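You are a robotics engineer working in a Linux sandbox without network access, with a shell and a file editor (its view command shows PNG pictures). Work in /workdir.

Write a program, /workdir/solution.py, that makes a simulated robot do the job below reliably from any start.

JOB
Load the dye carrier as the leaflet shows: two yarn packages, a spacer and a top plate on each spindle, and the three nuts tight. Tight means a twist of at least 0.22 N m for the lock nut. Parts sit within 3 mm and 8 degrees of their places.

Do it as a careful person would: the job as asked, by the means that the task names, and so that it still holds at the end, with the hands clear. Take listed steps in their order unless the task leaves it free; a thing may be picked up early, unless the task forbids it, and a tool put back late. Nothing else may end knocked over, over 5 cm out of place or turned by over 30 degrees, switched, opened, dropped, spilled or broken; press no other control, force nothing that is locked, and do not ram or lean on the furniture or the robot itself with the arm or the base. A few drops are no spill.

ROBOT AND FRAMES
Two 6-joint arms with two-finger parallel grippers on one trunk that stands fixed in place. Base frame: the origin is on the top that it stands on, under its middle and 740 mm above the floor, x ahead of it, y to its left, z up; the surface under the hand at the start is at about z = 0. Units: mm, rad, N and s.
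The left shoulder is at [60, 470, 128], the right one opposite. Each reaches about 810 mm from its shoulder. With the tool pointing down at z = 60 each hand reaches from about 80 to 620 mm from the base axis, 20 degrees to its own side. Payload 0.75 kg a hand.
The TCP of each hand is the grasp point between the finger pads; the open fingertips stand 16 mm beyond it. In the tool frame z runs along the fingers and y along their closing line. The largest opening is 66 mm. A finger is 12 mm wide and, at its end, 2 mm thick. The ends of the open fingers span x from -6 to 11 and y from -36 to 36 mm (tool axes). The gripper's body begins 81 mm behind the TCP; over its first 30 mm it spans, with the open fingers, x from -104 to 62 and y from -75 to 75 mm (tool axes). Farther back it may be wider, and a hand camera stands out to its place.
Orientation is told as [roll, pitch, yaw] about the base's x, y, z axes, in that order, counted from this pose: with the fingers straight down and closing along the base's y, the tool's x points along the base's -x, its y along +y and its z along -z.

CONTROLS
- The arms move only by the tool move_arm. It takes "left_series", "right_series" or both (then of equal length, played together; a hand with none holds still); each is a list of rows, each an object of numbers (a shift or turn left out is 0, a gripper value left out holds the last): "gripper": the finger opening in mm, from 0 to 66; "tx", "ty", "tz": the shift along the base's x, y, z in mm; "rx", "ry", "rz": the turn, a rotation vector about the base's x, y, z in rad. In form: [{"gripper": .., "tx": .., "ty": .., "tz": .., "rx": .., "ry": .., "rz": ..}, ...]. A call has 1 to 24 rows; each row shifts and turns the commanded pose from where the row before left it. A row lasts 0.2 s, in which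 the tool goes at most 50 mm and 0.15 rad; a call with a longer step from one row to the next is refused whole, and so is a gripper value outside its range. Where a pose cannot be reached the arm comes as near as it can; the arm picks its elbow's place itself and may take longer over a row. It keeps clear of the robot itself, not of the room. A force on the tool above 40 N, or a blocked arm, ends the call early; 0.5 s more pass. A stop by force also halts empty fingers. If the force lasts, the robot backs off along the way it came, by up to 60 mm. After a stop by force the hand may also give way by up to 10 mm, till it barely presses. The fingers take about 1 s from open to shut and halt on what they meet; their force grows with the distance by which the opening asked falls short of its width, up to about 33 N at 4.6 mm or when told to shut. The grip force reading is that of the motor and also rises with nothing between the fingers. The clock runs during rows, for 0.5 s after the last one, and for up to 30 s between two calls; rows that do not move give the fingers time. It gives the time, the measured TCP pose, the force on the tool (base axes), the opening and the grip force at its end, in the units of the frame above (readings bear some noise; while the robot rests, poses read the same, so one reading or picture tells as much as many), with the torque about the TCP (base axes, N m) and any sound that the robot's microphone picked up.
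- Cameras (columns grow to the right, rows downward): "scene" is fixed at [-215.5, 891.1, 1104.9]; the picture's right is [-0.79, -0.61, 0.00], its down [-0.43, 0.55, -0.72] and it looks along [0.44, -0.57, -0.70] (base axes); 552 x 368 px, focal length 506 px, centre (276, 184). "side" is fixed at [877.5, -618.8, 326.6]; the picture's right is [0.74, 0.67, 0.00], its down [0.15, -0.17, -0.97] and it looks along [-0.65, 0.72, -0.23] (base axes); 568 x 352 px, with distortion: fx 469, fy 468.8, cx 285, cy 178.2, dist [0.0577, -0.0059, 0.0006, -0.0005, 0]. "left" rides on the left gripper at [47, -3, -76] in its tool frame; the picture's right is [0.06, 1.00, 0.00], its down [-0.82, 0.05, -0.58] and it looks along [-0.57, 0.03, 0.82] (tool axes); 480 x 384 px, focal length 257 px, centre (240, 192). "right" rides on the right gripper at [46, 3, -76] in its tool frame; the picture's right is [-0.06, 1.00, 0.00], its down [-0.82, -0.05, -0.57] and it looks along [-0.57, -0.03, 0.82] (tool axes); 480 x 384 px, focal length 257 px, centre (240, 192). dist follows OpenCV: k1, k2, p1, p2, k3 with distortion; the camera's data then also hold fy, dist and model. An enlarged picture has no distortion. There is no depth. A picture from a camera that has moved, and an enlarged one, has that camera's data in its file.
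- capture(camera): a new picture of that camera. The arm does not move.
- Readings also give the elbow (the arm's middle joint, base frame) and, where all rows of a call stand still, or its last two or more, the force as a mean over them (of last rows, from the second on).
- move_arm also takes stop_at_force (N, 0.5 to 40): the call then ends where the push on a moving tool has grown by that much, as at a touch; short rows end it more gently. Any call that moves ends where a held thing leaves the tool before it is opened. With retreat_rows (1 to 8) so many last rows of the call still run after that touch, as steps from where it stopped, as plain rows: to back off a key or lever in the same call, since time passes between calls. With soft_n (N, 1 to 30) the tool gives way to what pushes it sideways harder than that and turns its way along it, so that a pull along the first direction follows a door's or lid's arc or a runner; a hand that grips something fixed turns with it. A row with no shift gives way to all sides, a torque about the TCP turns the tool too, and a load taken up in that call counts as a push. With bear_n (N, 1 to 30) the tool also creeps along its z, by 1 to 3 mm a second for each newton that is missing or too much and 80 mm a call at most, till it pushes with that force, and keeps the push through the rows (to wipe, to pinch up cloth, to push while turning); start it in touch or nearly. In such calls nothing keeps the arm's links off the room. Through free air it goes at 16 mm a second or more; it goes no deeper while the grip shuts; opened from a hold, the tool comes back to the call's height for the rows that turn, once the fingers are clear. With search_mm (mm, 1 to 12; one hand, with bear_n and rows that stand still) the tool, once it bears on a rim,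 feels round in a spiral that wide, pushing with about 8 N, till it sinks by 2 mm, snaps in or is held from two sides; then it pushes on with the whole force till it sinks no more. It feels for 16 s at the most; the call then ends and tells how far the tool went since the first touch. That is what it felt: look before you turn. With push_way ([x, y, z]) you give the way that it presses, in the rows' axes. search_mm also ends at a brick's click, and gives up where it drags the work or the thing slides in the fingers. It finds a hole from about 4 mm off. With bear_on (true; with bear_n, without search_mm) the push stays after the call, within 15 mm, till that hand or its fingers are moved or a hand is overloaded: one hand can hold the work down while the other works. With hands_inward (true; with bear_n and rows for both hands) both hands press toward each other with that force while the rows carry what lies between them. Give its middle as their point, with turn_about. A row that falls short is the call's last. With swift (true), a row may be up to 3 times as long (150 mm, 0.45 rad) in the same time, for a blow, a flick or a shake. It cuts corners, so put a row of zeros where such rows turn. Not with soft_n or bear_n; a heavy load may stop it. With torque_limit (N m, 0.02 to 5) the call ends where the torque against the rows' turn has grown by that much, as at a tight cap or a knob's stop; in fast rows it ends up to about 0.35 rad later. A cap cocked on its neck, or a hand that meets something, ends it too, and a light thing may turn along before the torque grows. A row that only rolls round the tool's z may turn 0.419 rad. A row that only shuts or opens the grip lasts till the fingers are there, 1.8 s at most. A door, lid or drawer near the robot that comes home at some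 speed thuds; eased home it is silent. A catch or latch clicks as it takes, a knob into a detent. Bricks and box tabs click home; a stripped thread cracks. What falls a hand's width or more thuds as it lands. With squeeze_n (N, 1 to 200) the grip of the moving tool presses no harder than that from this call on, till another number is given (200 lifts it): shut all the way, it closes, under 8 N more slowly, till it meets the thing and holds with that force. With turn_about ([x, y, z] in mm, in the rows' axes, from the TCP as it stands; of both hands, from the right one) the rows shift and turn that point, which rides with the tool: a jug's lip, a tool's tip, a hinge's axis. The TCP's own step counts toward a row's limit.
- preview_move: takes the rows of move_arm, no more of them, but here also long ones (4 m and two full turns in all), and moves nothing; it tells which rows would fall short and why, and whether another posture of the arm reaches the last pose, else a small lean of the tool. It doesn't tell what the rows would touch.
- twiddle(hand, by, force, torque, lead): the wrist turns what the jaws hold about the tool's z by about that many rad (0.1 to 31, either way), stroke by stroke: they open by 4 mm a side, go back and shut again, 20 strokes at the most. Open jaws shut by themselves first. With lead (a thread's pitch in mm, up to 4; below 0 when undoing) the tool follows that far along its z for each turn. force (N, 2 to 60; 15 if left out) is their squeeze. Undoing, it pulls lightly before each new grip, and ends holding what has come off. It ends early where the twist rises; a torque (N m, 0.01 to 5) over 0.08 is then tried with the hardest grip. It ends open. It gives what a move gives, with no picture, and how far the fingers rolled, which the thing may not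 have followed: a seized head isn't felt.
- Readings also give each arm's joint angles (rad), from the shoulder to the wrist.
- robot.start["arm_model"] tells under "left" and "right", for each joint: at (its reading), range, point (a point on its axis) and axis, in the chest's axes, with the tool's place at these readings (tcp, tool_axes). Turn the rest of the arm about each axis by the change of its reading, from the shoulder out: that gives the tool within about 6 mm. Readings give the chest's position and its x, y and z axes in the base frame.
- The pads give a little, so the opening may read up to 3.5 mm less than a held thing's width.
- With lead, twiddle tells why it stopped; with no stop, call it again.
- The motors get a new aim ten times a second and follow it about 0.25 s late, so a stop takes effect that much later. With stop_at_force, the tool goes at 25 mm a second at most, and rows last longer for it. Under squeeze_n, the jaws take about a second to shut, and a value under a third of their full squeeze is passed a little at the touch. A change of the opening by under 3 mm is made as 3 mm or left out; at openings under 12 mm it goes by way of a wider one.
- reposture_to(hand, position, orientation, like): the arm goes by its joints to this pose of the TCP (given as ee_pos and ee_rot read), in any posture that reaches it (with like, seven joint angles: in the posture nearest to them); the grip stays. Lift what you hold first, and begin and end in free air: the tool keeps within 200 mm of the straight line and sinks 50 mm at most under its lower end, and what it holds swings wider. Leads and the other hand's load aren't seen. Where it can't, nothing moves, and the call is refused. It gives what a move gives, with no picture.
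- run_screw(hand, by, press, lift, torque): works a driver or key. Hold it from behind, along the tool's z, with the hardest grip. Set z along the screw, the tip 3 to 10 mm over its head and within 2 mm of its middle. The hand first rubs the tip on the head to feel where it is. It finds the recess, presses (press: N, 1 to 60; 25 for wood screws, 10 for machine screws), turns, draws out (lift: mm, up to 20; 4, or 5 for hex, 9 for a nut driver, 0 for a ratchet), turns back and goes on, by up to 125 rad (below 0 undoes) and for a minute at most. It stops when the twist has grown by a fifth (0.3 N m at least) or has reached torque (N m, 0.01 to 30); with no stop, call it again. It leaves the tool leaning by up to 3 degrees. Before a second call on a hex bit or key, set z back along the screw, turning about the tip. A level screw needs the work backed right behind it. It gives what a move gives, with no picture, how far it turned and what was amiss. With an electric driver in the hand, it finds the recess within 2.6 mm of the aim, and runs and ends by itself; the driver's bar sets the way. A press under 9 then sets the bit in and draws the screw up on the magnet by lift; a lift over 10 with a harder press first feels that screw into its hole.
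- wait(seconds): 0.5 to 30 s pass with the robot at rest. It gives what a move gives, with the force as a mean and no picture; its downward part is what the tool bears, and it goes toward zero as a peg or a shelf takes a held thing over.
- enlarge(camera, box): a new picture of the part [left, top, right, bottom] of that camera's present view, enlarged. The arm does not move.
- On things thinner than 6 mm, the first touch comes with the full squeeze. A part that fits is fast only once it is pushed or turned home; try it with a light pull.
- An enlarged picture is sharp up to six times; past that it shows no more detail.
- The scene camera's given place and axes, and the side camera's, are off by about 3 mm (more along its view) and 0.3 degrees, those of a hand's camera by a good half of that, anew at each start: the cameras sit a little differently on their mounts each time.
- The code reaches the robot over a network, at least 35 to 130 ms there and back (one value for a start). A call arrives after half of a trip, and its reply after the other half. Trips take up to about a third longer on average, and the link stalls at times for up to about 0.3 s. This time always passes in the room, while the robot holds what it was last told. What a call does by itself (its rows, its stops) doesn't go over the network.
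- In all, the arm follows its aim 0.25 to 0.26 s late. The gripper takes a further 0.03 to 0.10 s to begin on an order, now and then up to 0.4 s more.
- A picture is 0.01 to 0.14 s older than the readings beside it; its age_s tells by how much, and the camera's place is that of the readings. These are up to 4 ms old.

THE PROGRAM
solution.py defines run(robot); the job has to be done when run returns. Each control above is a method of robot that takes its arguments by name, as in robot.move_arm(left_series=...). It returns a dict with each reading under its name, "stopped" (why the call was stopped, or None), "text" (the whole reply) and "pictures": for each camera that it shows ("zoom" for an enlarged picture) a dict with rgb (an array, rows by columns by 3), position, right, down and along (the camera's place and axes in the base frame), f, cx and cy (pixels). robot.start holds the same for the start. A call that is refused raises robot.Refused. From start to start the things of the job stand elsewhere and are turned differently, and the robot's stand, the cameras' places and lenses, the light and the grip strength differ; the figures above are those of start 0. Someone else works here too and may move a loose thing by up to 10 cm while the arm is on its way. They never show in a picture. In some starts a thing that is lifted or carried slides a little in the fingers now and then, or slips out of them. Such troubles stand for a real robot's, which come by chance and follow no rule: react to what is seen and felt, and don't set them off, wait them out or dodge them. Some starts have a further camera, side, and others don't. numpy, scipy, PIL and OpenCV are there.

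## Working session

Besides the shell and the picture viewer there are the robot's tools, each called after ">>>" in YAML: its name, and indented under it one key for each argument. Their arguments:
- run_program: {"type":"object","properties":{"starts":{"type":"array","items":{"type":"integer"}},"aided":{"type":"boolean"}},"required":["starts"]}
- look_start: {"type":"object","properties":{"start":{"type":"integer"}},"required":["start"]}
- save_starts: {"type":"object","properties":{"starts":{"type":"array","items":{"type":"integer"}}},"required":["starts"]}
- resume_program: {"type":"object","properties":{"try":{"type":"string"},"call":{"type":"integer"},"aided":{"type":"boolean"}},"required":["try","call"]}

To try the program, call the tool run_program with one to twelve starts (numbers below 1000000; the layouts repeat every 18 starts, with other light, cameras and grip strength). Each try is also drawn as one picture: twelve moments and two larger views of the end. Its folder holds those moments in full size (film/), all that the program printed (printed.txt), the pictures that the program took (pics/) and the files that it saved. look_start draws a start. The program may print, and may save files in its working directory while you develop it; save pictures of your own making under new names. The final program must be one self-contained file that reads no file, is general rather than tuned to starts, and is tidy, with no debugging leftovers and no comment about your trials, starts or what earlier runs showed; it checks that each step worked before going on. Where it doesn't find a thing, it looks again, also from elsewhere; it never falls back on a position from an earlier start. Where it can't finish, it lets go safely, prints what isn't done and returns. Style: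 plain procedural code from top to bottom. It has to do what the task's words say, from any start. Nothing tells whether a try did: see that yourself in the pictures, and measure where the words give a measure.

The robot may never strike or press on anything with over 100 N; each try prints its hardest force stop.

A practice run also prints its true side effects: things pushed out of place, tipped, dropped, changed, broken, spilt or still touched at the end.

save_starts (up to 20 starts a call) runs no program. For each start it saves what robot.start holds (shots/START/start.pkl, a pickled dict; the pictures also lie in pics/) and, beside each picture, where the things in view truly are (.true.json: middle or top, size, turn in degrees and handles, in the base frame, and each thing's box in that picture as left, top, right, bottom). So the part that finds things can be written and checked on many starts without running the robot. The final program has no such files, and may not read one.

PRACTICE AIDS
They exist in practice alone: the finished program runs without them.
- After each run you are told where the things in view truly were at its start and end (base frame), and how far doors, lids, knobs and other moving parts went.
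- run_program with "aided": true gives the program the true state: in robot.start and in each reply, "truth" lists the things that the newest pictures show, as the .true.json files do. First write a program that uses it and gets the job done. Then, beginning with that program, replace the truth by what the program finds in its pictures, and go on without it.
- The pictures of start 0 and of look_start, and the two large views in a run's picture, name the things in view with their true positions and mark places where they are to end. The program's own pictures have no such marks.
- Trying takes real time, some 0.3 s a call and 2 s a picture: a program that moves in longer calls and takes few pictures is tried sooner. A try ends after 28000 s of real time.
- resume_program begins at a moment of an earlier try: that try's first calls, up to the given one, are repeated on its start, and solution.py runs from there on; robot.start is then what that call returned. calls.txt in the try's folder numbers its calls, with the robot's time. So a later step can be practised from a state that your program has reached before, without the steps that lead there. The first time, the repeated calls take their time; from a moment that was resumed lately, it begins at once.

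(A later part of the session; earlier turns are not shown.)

>>> run_program:
  starts: [72,75,76,78,80,86,88,89]

```text
start 72: the program ran to its end; ended at 1568 s after 953 calls; force stops 0; side effects: none; picture: runs/024_start72/film.png
truly, at the start (base frame, mm): dye carrier middle [330.0, 46.0, 90.0], turned -82.0 degrees; cotton package middle [359.0, 390.0, 35.0], turned -17.0 degrees; spacer middle [339.0, -132.0, 10.0], turned -89.0 degrees; polyester package middle [275.0, 379.0, 27.0], turned -87.0 degrees; top plate middle [421.0, -131.0, 12.0], turned -89.0 degrees; cotton package middle [187.0, 334.0, 32.0], turned 99.0 degrees; spacer middle [340.0, -212.0, 10.0], turned -89.0 degrees; polyester package middle [399.0, 302.0, 27.0], turned -87.0 degrees; top plate middle [422.0, -211.0, 12.0], turned -89.0 degrees; cotton package middle [403.0, 219.0, 35.0], turned -87.0 degrees; spacer middle [297.0, -295.0, 10.0], turned -120.0 degrees; polyester package middle [244.0, 241.0, 27.0], turned -84.0 degrees; top plate middle [422.0, -291.0, 12.0], turned -89.0 degrees; lock nut middle [248.0, -229.0, 13.0], turned -41.0 degrees; lock nut middle [192.0, -143.0, 8.0], turned 43.0 degrees; lock nut middle [172.0, -284.0, 8.0], turned 53.0 degrees
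truly, at the end (base frame, mm): dye carrier middle [331.0, 51.0, 90.0], turned -79.0 degrees; cotton package middle [292.0, 95.0, 62.0], turned -102.0 degrees; spacer middle [388.0, 62.0, 97.0], turned -111.0 degrees; polyester package middle [292.0, 95.0, 124.0], turned -149.0 degrees; top plate middle [388.0, 62.0, 153.0], turned -30.0 degrees; cotton package middle [312.0, -4.0, 62.0], turned -107.0 degrees; spacer middle [292.0, 95.0, 97.0], turned -23.0 degrees; polyester package middle [388.0, 62.0, 124.0], turned -83.0 degrees; top plate middle [293.0, 94.0, 153.0], turned 82.0 degrees; cotton package middle [388.0, 62.0, 62.0], turned -98.0 degrees; spacer middle [311.0, -4.0, 97.0], turned 53.0 degrees; polyester package middle [312.0, -4.0, 124.0], turned 140.0 degrees; top plate middle [312.0, -4.0, 153.0], turned 72.0 degrees; lock nut middle [388.0, 62.0, 167.0], turned 61.0 degrees; lock nut middle [293.0, 95.0, 167.0], turned -130.0 degrees; lock nut middle [312.0, -4.0, 167.0], turned -79.0 degrees
The carrier is loaded. The nuts are tight at 0.39, 0.36 and 0.37 N m.
cpu 559

start 75: the program ran to its end; ended at 1736 s after 1277 calls; force stops 0; side effects: none; picture: runs/024_start75/film.png
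truly, at the start (base frame, mm): dye carrier middle [328.0, 51.0, 90.0], turned -89.0 degrees; cotton package middle [441.0, 402.0, 36.0], turned 0.0 degrees; spacer middle [335.0, -130.0, 10.0], turned -90.0 degrees; polyester package middle [284.0, 458.0, 22.0], turned -14.0 degrees; top plate middle [417.0, -130.0, 12.0], turned -90.0 degrees; cotton package middle [280.0, 298.0, 35.0], turned -89.0 degrees; spacer middle [335.0, -210.0, 10.0], turned -90.0 degrees; polyester package middle [369.0, 353.0, 27.0], turned -82.0 degrees; top plate middle [417.0, -210.0, 12.0], turned -90.0 degrees; cotton package middle [401.0, 216.0, 35.0], turned -89.0 degrees; spacer middle [289.0, -282.0, 10.0], turned 35.0 degrees; polyester package middle [281.0, 215.0, 27.0], turned -89.0 degrees; top plate middle [417.0, -290.0, 12.0], turned -90.0 degrees; lock nut middle [253.0, -130.0, 13.0], turned -90.0 degrees; lock nut middle [253.0, -210.0, 13.0], turned -90.0 degrees; lock nut middle [181.0, -383.0, 8.0], turned -88.0 degrees
truly, at the end (base frame, mm): dye carrier middle [328.0, 51.0, 90.0], turned -90.0 degrees; cotton package middle [299.0, 1.0, 62.0], turned -79.0 degrees; spacer middle [387.0, 52.0, 97.0], turned -112.0 degrees; polyester package middle [300.0, 1.0, 124.0], turned 133.0 degrees; top plate middle [386.0, 52.0, 153.0], turned -31.0 degrees; cotton package middle [299.0, 101.0, 62.0], turned -141.0 degrees; spacer middle [299.0, 101.0, 97.0], turned -37.0 degrees; polyester package middle [299.0, 102.0, 124.0], turned -162.0 degrees; top plate middle [299.0, 101.0, 153.0], turned -37.0 degrees; cotton package middle [386.0, 52.0, 62.0], turned -78.0 degrees; spacer middle [300.0, 1.0, 97.0], turned -143.0 degrees; polyester package middle [386.0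, 51.0, 124.0], turned -65.0 degrees; top plate middle [300.0, 1.0, 153.0], turned 69.0 degrees; lock nut middle [300.0, 1.0, 167.0], turned -139.0 degrees; lock nut middle [386.0, 52.0, 167.0], turned 86.0 degrees; lock nut middle [299.0, 101.0, 167.0], turned 112.0 degrees
The carrier is loaded. The nuts are tight at 0.30, 0.35 and 0.36 N m.
cpu 475

start 76: the program ran to its end; ended at 1232 s after 813 calls; force stops 0; side effects: none; picture: runs/024_start76/film.png
truly, at the start (base frame, mm): dye carrier middle [329.0, -19.0, 90.0], turned -2.0 degrees; cotton package middle [386.0, 319.0, 35.0], turned 73.0 degrees; spacer middle [285.0, -180.0, 10.0], turned -90.0 degrees; polyester package middle [207.0, 399.0, 24.0], turned -173.0 degrees; top plate middle [367.0, -180.0, 12.0], turned -90.0 degrees; cotton package middle [218.0, 299.0, 35.0], turned -120.0 degrees; spacer middle [285.0, -260.0, 10.0], turned -90.0 degrees; polyester package middle [339.0, 238.0, 27.0], turned -96.0 degrees; top plate middle [367.0, -260.0, 12.0], turned -90.0 degrees; cotton package middle [289.0, 155.0, 35.0], turned 89.0 degrees; spacer middle [285.0, -340.0, 10.0], turned -90.0 degrees; polyester package middle [164.0, 157.0, 28.0], turned -79.0 degrees; top plate middle [367.0, -340.0, 12.0], turned -90.0 degrees; lock nut middle [189.0, -148.0, 13.0], turned -12.0 degrees; lock nut middle [225.0, -244.0, 13.0], turned -5.0 degrees; lock nut middle [192.0, -310.0, 13.0], turned -31.0 degrees
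truly, at the end (base frame, mm): dye carrier middle [328.0, -20.0, 90.0], turned -2.0 degrees; cotton package middle [378.0, -50.0, 62.0], turned -44.0 degrees; spacer middle [378.0, -50.0, 97.0], turned -127.0 degrees; polyester package middle [331.0, 38.0, 124.0], turned 7.0 degrees; top plate middle [377.0, -51.0, 153.0], turned -53.0 degrees; cotton package middle [278.0, -46.0, 62.0], turned -123.0 degrees; spacer middle [277.0, -46.0, 97.0], turned 103.0 degrees; polyester package middle [377.0, -50.0, 124.0], turned 110.0 degrees; top plate middle [331.0, 38.0, 153.0], turned -32.0 degrees; cotton package middle [331.0, 39.0, 62.0], turned 64.0 degrees; spacer middle [331.0, 39.0, 97.0], turned 140.0 degrees; polyester package middle [277.0, -47.0, 124.0], turned 84.0 degrees; top plate middle [277.0, -47.0, 153.0], turned 49.0 degrees; lock nut middle [277.0, -46.0, 167.0], turned -65.0 degrees; lock nut middle [331.0, 38.0, 167.0], turned 158.0 degrees; lock nut middle [377.0, -51.0, 167.0], turned 66.0 degrees
The carrier is loaded. The nuts are tight at 0.41, 0.38 and 0.37 N m.
cpu 410

start 78: the program ran to its end; ended at 1347 s after 888 calls; force stops 0; side effects: none; picture: runs/024_start78/film.png
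truly, at the start (base frame, mm): dye carrier middle [319.0, 83.0, 90.0], turned -3.0 degrees; cotton package middle [401.0, 420.0, 35.0], turned -93.0 degrees; spacer middle [335.0, -80.0, 10.0], turned -90.0 degrees; polyester package middle [281.0, 427.0, 27.0], turned -93.0 degrees; top plate middle [417.0, -80.0, 12.0], turned -90.0 degrees; cotton package middle [241.0, 344.0, 35.0], turned 142.0 degrees; spacer middle [335.0, -160.0, 10.0], turned -90.0 degrees; polyester package middle [221.0, 246.0, 29.0], turned -99.0 degrees; top plate middle [417.0, -160.0, 12.0], turned -90.0 degrees; cotton package middle [425.0, 259.0, 35.0], turned -3.0 degrees; spacer middle [335.0, -240.0, 10.0], turned -90.0 degrees; polyester package middle [304.0, 236.0, 28.0], turned 96.0 degrees; top plate middle [417.0, -240.0, 12.0], turned -90.0 degrees; lock nut middle [253.0, -80.0, 13.0], turned -90.0 degrees; lock nut middle [280.0, -231.0, 13.0], turned 13.0 degrees; lock nut middle [204.0, -355.0, 8.0], turned 55.0 degrees
truly, at the end (base frame, mm): dye carrier middle [319.0, 87.0, 90.0], turned -1.0 degrees; cotton package middle [321.0, 145.0, 62.0], turned -164.0 degrees; spacer middle [369.0, 58.0, 97.0], turned -112.0 degrees; polyester package middle [320.0, 145.0, 124.0], turned -160.0 degrees; top plate middle [369.0, 58.0, 153.0], turned -101.0 degrees; cotton package middle [269.0, 59.0, 62.0], turned 102.0 degrees; spacer middle [321.0, 145.0, 97.0], turned -75.0 degrees; polyester package middle [368.0, 57.0, 124.0], turned 168.0 degrees; top plate middle [321.0, 145.0, 153.0], turned 41.0 degrees; cotton package middle [370.0, 57.0, 62.0], turned -49.0 degrees; spacer middle [268.0, 59.0, 97.0], turned 23.0 degrees; polyester package middle [269.0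, 60.0, 124.0], turned 49.0 degrees; top plate middle [268.0, 59.0, 153.0], turned 69.0 degrees; lock nut middle [369.0, 57.0, 167.0], turned -151.0 degrees; lock nut middle [321.0, 145.0, 167.0], turned -170.0 degrees; lock nut middle [269.0, 59.0, 167.0], turned -152.0 degrees
The carrier is loaded. The nuts are tight at 0.38, 0.41 and 0.42 N m.
cpu 419

start 80: the program ran to its end; ended at 1540 s after 943 calls; force stops 0; side effects: none; picture: runs/024_start80/film.png
truly, at the start (base frame, mm): dye carrier middle [262.0, -9.0, 90.0], turned -90.0 degrees; cotton package middle [338.0, 351.0, 35.0], turned -87.0 degrees; spacer middle [290.0, -177.0, 10.0], turned -88.0 degrees; polyester package middle [215.0, 403.0, 25.0], turned 142.0 degrees; top plate middle [372.0, -174.0, 12.0], turned -88.0 degrees; cotton package middle [239.0, 306.0, 35.0], turned 144.0 degrees; spacer middle [312.0, -238.0, 10.0], turned 94.0 degrees; polyester package middle [343.0, 268.0, 27.0], turned -87.0 degrees; top plate middle [374.0, -254.0, 12.0], turned -88.0 degrees; cotton package middle [385.0, 189.0, 35.0], turned 160.0 degrees; spacer middle [295.0, -337.0, 10.0], turned -88.0 degrees; polyester package middle [189.0, 158.0, 28.0], turned 92.0 degrees; top plate middle [377.0, -334.0, 12.0], turned -88.0 degrees; lock nut middle [185.0, -164.0, 13.0], turned -141.0 degrees; lock nut middle [141.0, -253.0, 8.0], turned -78.0 degrees; lock nut middle [184.0, -314.0, 13.0], turned 137.0 degrees
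truly, at the end (base frame, mm): dye carrier middle [263.0, -10.0, 90.0], turned -91.0 degrees; cotton package middle [235.0, 41.0, 62.0], turned -112.0 degrees; spacer middle [320.0, -11.0, 97.0], turned -99.0 degrees; polyester package middle [234.0, -60.0, 124.0], turned -119.0 degrees; top plate middle [321.0, -11.0, 153.0], turned -110.0 degrees; cotton package middle [320.0, -10.0, 62.0], turned 117.0 degrees; spacer middle [233.0, -60.0, 97.0], turned 174.0 degrees; polyester package middle [321.0, -10.0, 124.0], turned -92.0 degrees; top plate middle [235.0, 41.0, 153.0], turned 73.0 degrees; cotton package middle [234.0, -59.0, 62.0], turned 117.0 degrees; spacer middle [234.0, 41.0, 97.0], turned 176.0 degrees; polyester package middle [235.0, 41.0, 124.0], turned -174.0 degrees; top plate middle [234.0, -60.0, 153.0], turned 69.0 degrees; lock nut middle [235.0, 41.0, 167.0], turned 129.0 degrees; lock nut middle [233.0, -59.0, 167.0], turned 165.0 degrees; lock nut middle [321.0, -10.0, 167.0], turned -9.0 degrees
The carrier is loaded. The nuts are tight at 0.35, 0.35 and 0.32 N m.
cpu 624

start 86: the program ran to its end; ended at 1441 s after 984 calls; force stops 0; side effects: none; picture: runs/024_start86/film.png
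truly, at the start (base frame, mm): dye carrier middle [284.0, -2.0, 90.0], turned -8.0 degrees; cotton package middle [488.0, 342.0, 36.0], turned -173.0 degrees; spacer middle [348.0, -187.0, 10.0], turned 70.0 degrees; polyester package middle [305.0, 403.0, 23.0], turned -171.0 degrees; top plate middle [467.0, -180.0, 12.0], turned -90.0 degrees; cotton package middle [235.0, 301.0, 32.0], turned 77.0 degrees; spacer middle [385.0, -260.0, 10.0], turned -90.0 degrees; polyester package middle [381.0, 253.0, 27.0], turned -6.0 degrees; top plate middle [467.0, -260.0, 12.0], turned -90.0 degrees; cotton package middle [358.0, 159.0, 35.0], turned -150.0 degrees; spacer middle [385.0, -340.0, 10.0], turned -90.0 degrees; polyester package middle [383.0, 355.0, 28.0], turned 1.0 degrees; top plate middle [467.0, -340.0, 12.0], turned -90.0 degrees; lock nut middle [243.0, -206.0, 10.0], turned -36.0 degrees; lock nut middle [303.0, -260.0, 13.0], turned -90.0 degrees; lock nut middle [219.0, -433.0, 8.0], turned 50.0 degrees
truly, at the end (base frame, mm): dye carrier middle [285.0, -2.0, 90.0], turned -8.0 degrees; cotton package middle [293.0, 56.0, 62.0], turned -179.0 degrees; spacer middle [331.0, -37.0, 97.0], turned 52.0 degrees; polyester package middle [231.0, -24.0, 124.0], turned 141.0 degrees; top plate middle [331.0, -38.0, 153.0], turned -91.0 degrees; cotton package middle [232.0, -24.0, 62.0], turned -171.0 degrees; spacer middle [293.0, 56.0, 97.0], turned 75.0 degrees; polyester package middle [292.0, 56.0, 124.0], turned -7.0 degrees; top plate middle [293.0, 56.0, 153.0], turned 67.0 degrees; cotton package middle [331.0, -37.0, 62.0], turned -167.0 degrees; spacer middle [231.0, -23.0, 97.0], turned 79.0 degrees; polyester package middle [331.0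, -37.0, 124.0], turned -33.0 degrees; top plate middle [232.0, -24.0, 153.0], turned 75.0 degrees; lock nut middle [231.0, -24.0, 167.0], turned -117.0 degrees; lock nut middle [331.0, -37.0, 167.0], turned -152.0 degrees; lock nut middle [292.0, 56.0, 167.0], turned -162.0 degrees
The carrier is loaded. The nuts are tight at 0.40, 0.34 and 0.41 N m.
cpu 481

start 88: the program ran to its end; ended at 1180 s after 750 calls; force stops 0; side effects: none; picture: runs/024_start88/film.png
truly, at the start (base frame, mm): dye carrier middle [246.0, -9.0, 90.0], turned -93.0 degrees; cotton package middle [345.0, 333.0, 35.0], turned -90.0 degrees; spacer middle [283.0, -179.0, 10.0], turned -92.0 degrees; polyester package middle [219.0, 407.0, 22.0], turned -63.0 degrees; top plate middle [365.0, -182.0, 12.0], turned -92.0 degrees; cotton package middle [90.0, 222.0, 30.0], turned 146.0 degrees; spacer middle [280.0, -259.0, 10.0], turned -92.0 degrees; polyester package middle [379.0, 254.0, 27.0], turned 180.0 degrees; top plate middle [362.0, -262.0, 12.0], turned -92.0 degrees; cotton package middle [345.0, 167.0, 35.0], turned -90.0 degrees; spacer middle [233.0, -345.0, 10.0], turned -90.0 degrees; polyester package middle [193.0, 147.0, 28.0], turned 137.0 degrees; top plate middle [358.0, -342.0, 12.0], turned -92.0 degrees; lock nut middle [428.0, -285.0, 8.0], turned 107.0 degrees; lock nut middle [191.0, -237.0, 13.0], turned 30.0 degrees; lock nut middle [169.0, -356.0, 13.0], turned 131.0 degrees
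truly, at the end (base frame, mm): dye carrier middle [237.0, -15.0, 90.0], turned -102.0 degrees; cotton package middle [293.0, -28.0, 62.0], turned -143.0 degrees; spacer middle [220.0, 40.0, 97.0], turned -82.0 degrees; polyester package middle [219.0, 41.0, 124.0], turned 49.0 degrees; top plate middle [294.0, -28.0, 153.0], turned -45.0 degrees; cotton package middle [198.0, -59.0, 62.0], turned 135.0 degrees; spacer middle [293.0, -28.0, 97.0], turned 59.0 degrees; polyester package middle [294.0, -27.0, 124.0], turned 179.0 degrees; top plate middle [220.0, 40.0, 153.0], turned 94.0 degrees; cotton package middle [220.0, 40.0, 62.0], turned -99.0 degrees; spacer middle [199.0, -58.0, 97.0], turned 122.0 degrees; polyester package middle [198.0, -58.0, 124.0], turned -179.0 degrees; top plate middle [199.0, -58.0, 153.0], turned 88.0 degrees; lock nut middle [198.0, -58.0, 167.0], turned 173.0 degrees; lock nut middle [294.0, -27.0, 167.0], turned -164.0 degrees; lock nut middle [219.0, 40.0, 167.0], turned -19.0 degrees
The carrier is loaded. The nuts are tight at 0.37, 0.43 and 0.41 N m.
cpu 418

start 89: the program ran to its end; ended at 1659 s after 887 calls; force stops 0; side effects: none; picture: runs/024_start89/film.png
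truly, at the start (base frame, mm): dye carrier middle [345.0, -12.0, 90.0], turned -91.0 degrees; cotton package middle [411.0, 353.0, 35.0], turned -84.0 degrees; spacer middle [389.0, -177.0, 10.0], turned -91.0 degrees; polyester package middle [270.0, 405.0, 24.0], turned -114.0 degrees; top plate middle [471.0, -179.0, 12.0], turned -91.0 degrees; cotton package middle [274.0, 303.0, 35.0], turned -42.0 degrees; spacer middle [388.0, -257.0, 10.0], turned -91.0 degrees; polyester package middle [420.0, 271.0, 27.0], turned -84.0 degrees; top plate middle [470.0, -259.0, 12.0], turned -91.0 degrees; cotton package middle [429.0, 188.0, 35.0], turned -84.0 degrees; spacer middle [386.0, -337.0, 10.0], turned -91.0 degrees; polyester package middle [282.0, 153.0, 28.0], turned 132.0 degrees; top plate middle [468.0, -339.0, 12.0], turned -91.0 degrees; lock nut middle [285.0, -188.0, 13.0], turned 45.0 degrees; lock nut middle [327.0, -341.0, 13.0], turned -52.0 degrees; lock nut middle [217.0, -330.0, 8.0], turned -134.0 degrees
truly, at the end (base frame, mm): dye carrier middle [347.0, -17.0, 90.0], turned -95.0 degrees; cotton package middle [406.0, -23.0, 62.0], turned -98.0 degrees; spacer middle [406.0, -23.0, 97.0], turned -119.0 degrees; polyester package middle [323.0, 36.0, 124.0], turned 44.0 degrees; top plate middle [406.0, -23.0, 153.0], turned -104.0 degrees; cotton package middle [313.0, -65.0, 62.0], turned -95.0 degrees; spacer middle [323.0, 36.0, 97.0], turned -33.0 degrees; polyester package middle [405.0, -22.0, 124.0], turned -91.0 degrees; top plate middle [324.0, 36.0, 153.0], turned 63.0 degrees; cotton package middle [323.0, 36.0, 62.0], turned -137.0 degrees; spacer middle [314.0, -65.0, 97.0], turned -11.0 degrees; polyester package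 middle [313.0, -64.0, 124.0], turned -111.0 degrees; top plate middle [315.0, -65.0, 153.0], turned 58.0 degrees; lock nut middle [405.0, -23.0, 167.0], turned -60.0 degrees; lock nut middle [314.0, -65.0, 167.0], turned 93.0 degrees; lock nut middle [323.0, 35.0, 167.0], turned 91.0 degrees
The carrier is loaded. The nuts are tight at 0.37, 0.36 and 0.38 N m.
cpu 644
```

```bash
cd /workdir; ls; ls runs | tail -20; cat summ.py; cat final.py
```

```text
a1.py
a2.py
a3.py
a4.py
a5.py
a6.py
build.sh
d_survey.py
devlib.py
dump.py
dv.py
final.py
final_solution.py
geo.py
kin.py
m1.py
mkresume.py
mot0.py
mot1.py
pics
rd.py
reach.py
runs
shots
slips.py
solution.py
src
src_v1
src_v2
src_v3
src_v4
start0
summ.py
t_b.py
t_b2.py
t_c7.py
t_cal.py
t_cal2.py
t_cal3.py
t_cal4.py
t_cal5.py
t_cal6.py
t_car.py
t_first.py
t_hand.py
t_nut.py
t_plan.py
t_plan2.py
t_tilt.py
t_tr.py
t_tr2.py
t_turn.py
t_turn2.py
t_zone.py
t_zone2.py
t_zone3.py
tw.py
v
vis0.py
018_start18
019_start33
020_start33
021_start33
022_start37
022_start41
022_start48
022_start51
023_start56
023_start61
023_start63
023_start67
024_start72
024_start75
024_start76
024_start78
024_start80
024_start86
024_start88
024_start89
import sys,re,pickle
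import numpy as np
for run in sys.argv[1:]:
    print('=====',run)
    txt=open(f'runs/{run}/notes.txt').read().split('\n')
    ev=[re.sub(r"; the commanded.*|np.float64|'heading.*|'",'',l)[:110] for l in txt if re.search(r'again|gone|STOP|on spindle|TIGHTEN|pulled',l) and 'torque grew' not in l]
    print('\n'.join(re.sub(r'np.float64\((-?\d\.\d\d)\d*\)',r'\1',e) for e in ev))
    try: L=pickle.load(open(f'runs/{run}/log.pkl','rb'))
    except Exception: continue
    last=None;out=[]
    for i,(n,k,r) in enumerate(L):
        c=[t['centre'][:2]+[t['yaw']] for t in r.get('truth',[]) if 'carrier' in t['name']]
        if c and (last is None or np.abs(np.array(c[0])-last).max()>3): out.append(f'{i}:{[int(x) for x in c[0]]}'); last=np.array(c[0])
    print('carrier',' '.join(out))
    print('loads',[(int(l.split()[0]),l.split()[3][:3]+l.split()[4]) for l in txt if ' LOAD ' in l])
import re,glob
s=''.join(open(f).read() for f in sorted(glob.glob('/workdir/src/p*.py')))
lines=[l for l in s.split('\n') if not re.match(r'\s*(if .*: )?note\(',l)]
s='\n'.join(lines)
assert 'note(' not in s and 'truth' not in s
open('/workdir/final_solution.py','w').write(s)
compile(s,'f','exec');print(len(lines),'lines; longest',max(map(len,lines)))
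```

```bash
cd /workdir; export PYTHONPATH=$PYTHONPATH:/workdir; python3 summ.py 024_start72 024_start75 024_start76 024_start78 024_start80 024_start86 024_start88 024_start89 | cut -c1-400
```

```text
===== 024_start72
205 317  pick gone
242 352 again [330.89  47.78   0.  ] 0.14 0.51
599 935 again [331.16  47.26   0.  ] 0.14 0.54
670 1075 TIGHTEN {hand: left, index: 0, tilt: (0.0), 
777 1235   pulled tight
779 1237 TIGHTEN {hand: left, index: 1, tilt: (0.0), 
866 1375   pulled tight
868 1378 TIGHTEN {hand: right, index: 2, tilt: (0.0), 
908 1504   pulled loose
946 1563   pulled tight
carrier 
loads [(42, 'cot0'), (67, 'cot1'), (92, 'cot2'), (125, 'spa0'), (160, 'spa1'), (196, 'spa2'), (242, 'spa2'), (280, 'pol0'), (310, 'pol1'), (335, 'pol2'), (368, 'pla0'), (401, 'pla1'), (433, 'pla2'), (474, 'nut0'), (523, 'nut1'), (641, 'nut2')]
===== 024_start75
517 782 again [327.28  50.61   0.  ] 0.01 0.54
563 871 TIGHTEN {hand: left, index: 0, tilt: (0.0), 
731 1095   pulled seated
735 1098 TIGHTEN {hand: left, index: 0, tilt: (0.0), 
820 1193   pulled tight
822 1196 TIGHTEN {hand: left, index: 1, tilt: (0.0), 
978 1388   pulled seated
982 1391 TIGHTEN {hand: left, index: 1, tilt: (0.0), 
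1062 1477   pulled seated
1066 1480 TIGHTEN {hand: left, index: 1, tilt: (0.0), 
1146 1569   pulled tight
1148 1571 TIGHTEN {hand: left, index: 2, tilt: (0.0), 
1272 1731   pulled tight
carrier 
loads [(42, 'cot0'), (67, 'cot1'), (96, 'cot2'), (128, 'spa0'), (160, 'spa1'), (188, 'spa2'), (224, 'pol0'), (257, 'pol1'), (282, 'pol2'), (315, 'pla0'), (345, 'pla1'), (376, 'pla2'), (409, 'nut0'), (439, 'nut1'), (537, 'nut2')]
===== 024_start76
496 746 TIGHTEN {hand: right, index: 0, tilt: (0.0), 
607 917   pulled tight
609 919 TIGHTEN {hand: left, index: 1, tilt: (0.0), 
715 1066   pulled tight
717 1069 TIGHTEN {hand: right, index: 2, tilt: (0.0), 
809 1227   pulled tight
carrier 
loads [(42, 'cot0'), (70, 'cot1'), (100, 'cot2'), (125, 'spa0'), (151, 'spa1'), (177, 'spa2'), (213, 'pol0'), (241, 'pol1'), (276, 'pol2'), (308, 'pla0'), (335, 'pla1'), (363, 'pla2'), (396, 'nut0'), (426, 'nut1'), (457, 'nut2')]
===== 024_start78
499 767 again [327.61  77.87   0.  ] -0.60 0.50
545 863 TIGHTEN {hand: left, index: 0, tilt: (0.0), 
654 1029   pulled tight
656 1032 TIGHTEN {hand: left, index: 1, tilt: (0.0), 
675 1074   pulled loose
766 1187   pulled tight
768 1190 TIGHTEN {hand: left, index: 2, tilt: (0.0), 
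883 1343   pulled tight
carrier 
loads [(42, 'cot0'), (68, 'cot1'), (97, 'cot2'), (125, 'spa0'), (158, 'spa1'), (190, 'spa2'), (220, 'pol0'), (248, 'pol1'), (282, 'pol2'), (312, 'pla0'), (346, 'pla1'), (386, 'pla2'), (416, 'nut0'), (448, 'nut1'), (516, 'nut2')]
===== 024_start80
195 297  pick again
258 374 again [260.73  -8.69   0.  ] 0.01 0.42
258 374   on spindle 101.24
529 811 TIGHTEN {hand: right, index: 0, tilt: (0.0), 
674 1063   pulled tight
676 1065 TIGHTEN {hand: left, index: 1, tilt: (0.0), 
814 1306   pulled tight
816 1308 TIGHTEN {hand: right, index: 2, tilt: (0.0), 
939 1536   pulled tight
carrier 
loads [(42, 'cot0'), (70, 'cot1'), (95, 'cot2'), (125, 'spa0'), (154, 'spa1'), (180, 'spa2'), (195, 'spa2'), (258, 'pol0'), (286, 'pol1'), (315, 'pol2'), (346, 'pla0'), (372, 'pla1'), (404, 'pla2'), (434, 'nut0'), (466, 'nut1'), (499, 'nut2')]
===== 024_start86
310 481 STOP right stopped in row 7 (right hand): the held thing left the tool
313 484  pick gone
351 521 again [283.12   1.36   0.  ] -0.64 0.48
534 828  pick again
538 836  pick again
551 855  pick again
562 876  pick again
590 912 TIGHTEN {hand: right, index: 0, tilt: (0.0), 
711 1078   pulled tight
713 1081 TIGHTEN {hand: left, index: 1, tilt: (0.0), 
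873 1288   pulled tight
875 1291 TIGHTEN {hand: right, index: 2, tilt: (0.0), 
979 1437   pulled tight
carrier 
loads [(42, 'cot0'), (67, 'cot1'), (95, 'cot2'), (123, 'spa0'), (151, 'spa1'), (183, 'spa2'), (213, 'pol0'), (242, 'pol1'), (267, 'pol2'), (299, 'pla0'), (351, 'pla0'), (383, 'pla1'), (418, 'pla2'), (448, 'nut0'), (480, 'nut1'), (519, 'nut2'), (534, 'nut2'), (538, 'nut2'), (551, 'nut2'), (562, 'nut2')]
===== 024_start88
495 733 TIGHTEN {hand: right, index: 0, tilt: (0.0), 
577 883   pulled tight
579 885 TIGHTEN {hand: left, index: 1, tilt: (0.0), 
673 1018   pulled tight
675 1020 TIGHTEN {hand: right, index: 2, tilt: (0.0), 
747 1176   pulled tight
carrier 
loads [(42, 'cot0'), (70, 'cot1'), (98, 'cot2'), (127, 'spa0'), (162, 'spa1'), (190, 'spa2'), (220, 'pol0'), (249, 'pol1'), (283, 'pol2'), (309, 'pla0'), (345, 'pla1'), (373, 'pla2'), (400, 'nut0'), (434, 'nut1'), (461, 'nut2')]
===== 024_start89
232 334 again [345.45 -10.67   0.  ] -0.01 0.40
232 334   on spindle 101.28
544 856 TIGHTEN {hand: right, index: 0, tilt: (0.20943951023931956), 
667 1292   pulled tight
669 1294 TIGHTEN {hand: left, index: 1, tilt: (0.0), 
793 1482   pulled tight
795 1484 TIGHTEN {hand: right, index: 2, tilt: (0.0), 
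882 1654   pulled tight
carrier 
loads [(42, 'cot0'), (73, 'cot1'), (101, 'cot2'), (127, 'spa0'), (165, 'spa1'), (232, 'spa2'), (261, 'pol0'), (290, 'pol1'), (315, 'pol2'), (346, 'pla0'), (380, 'pla1'), (411, 'pla2'), (438, 'nut0'), (468, 'nut1'), (518, 'nut2')]
```

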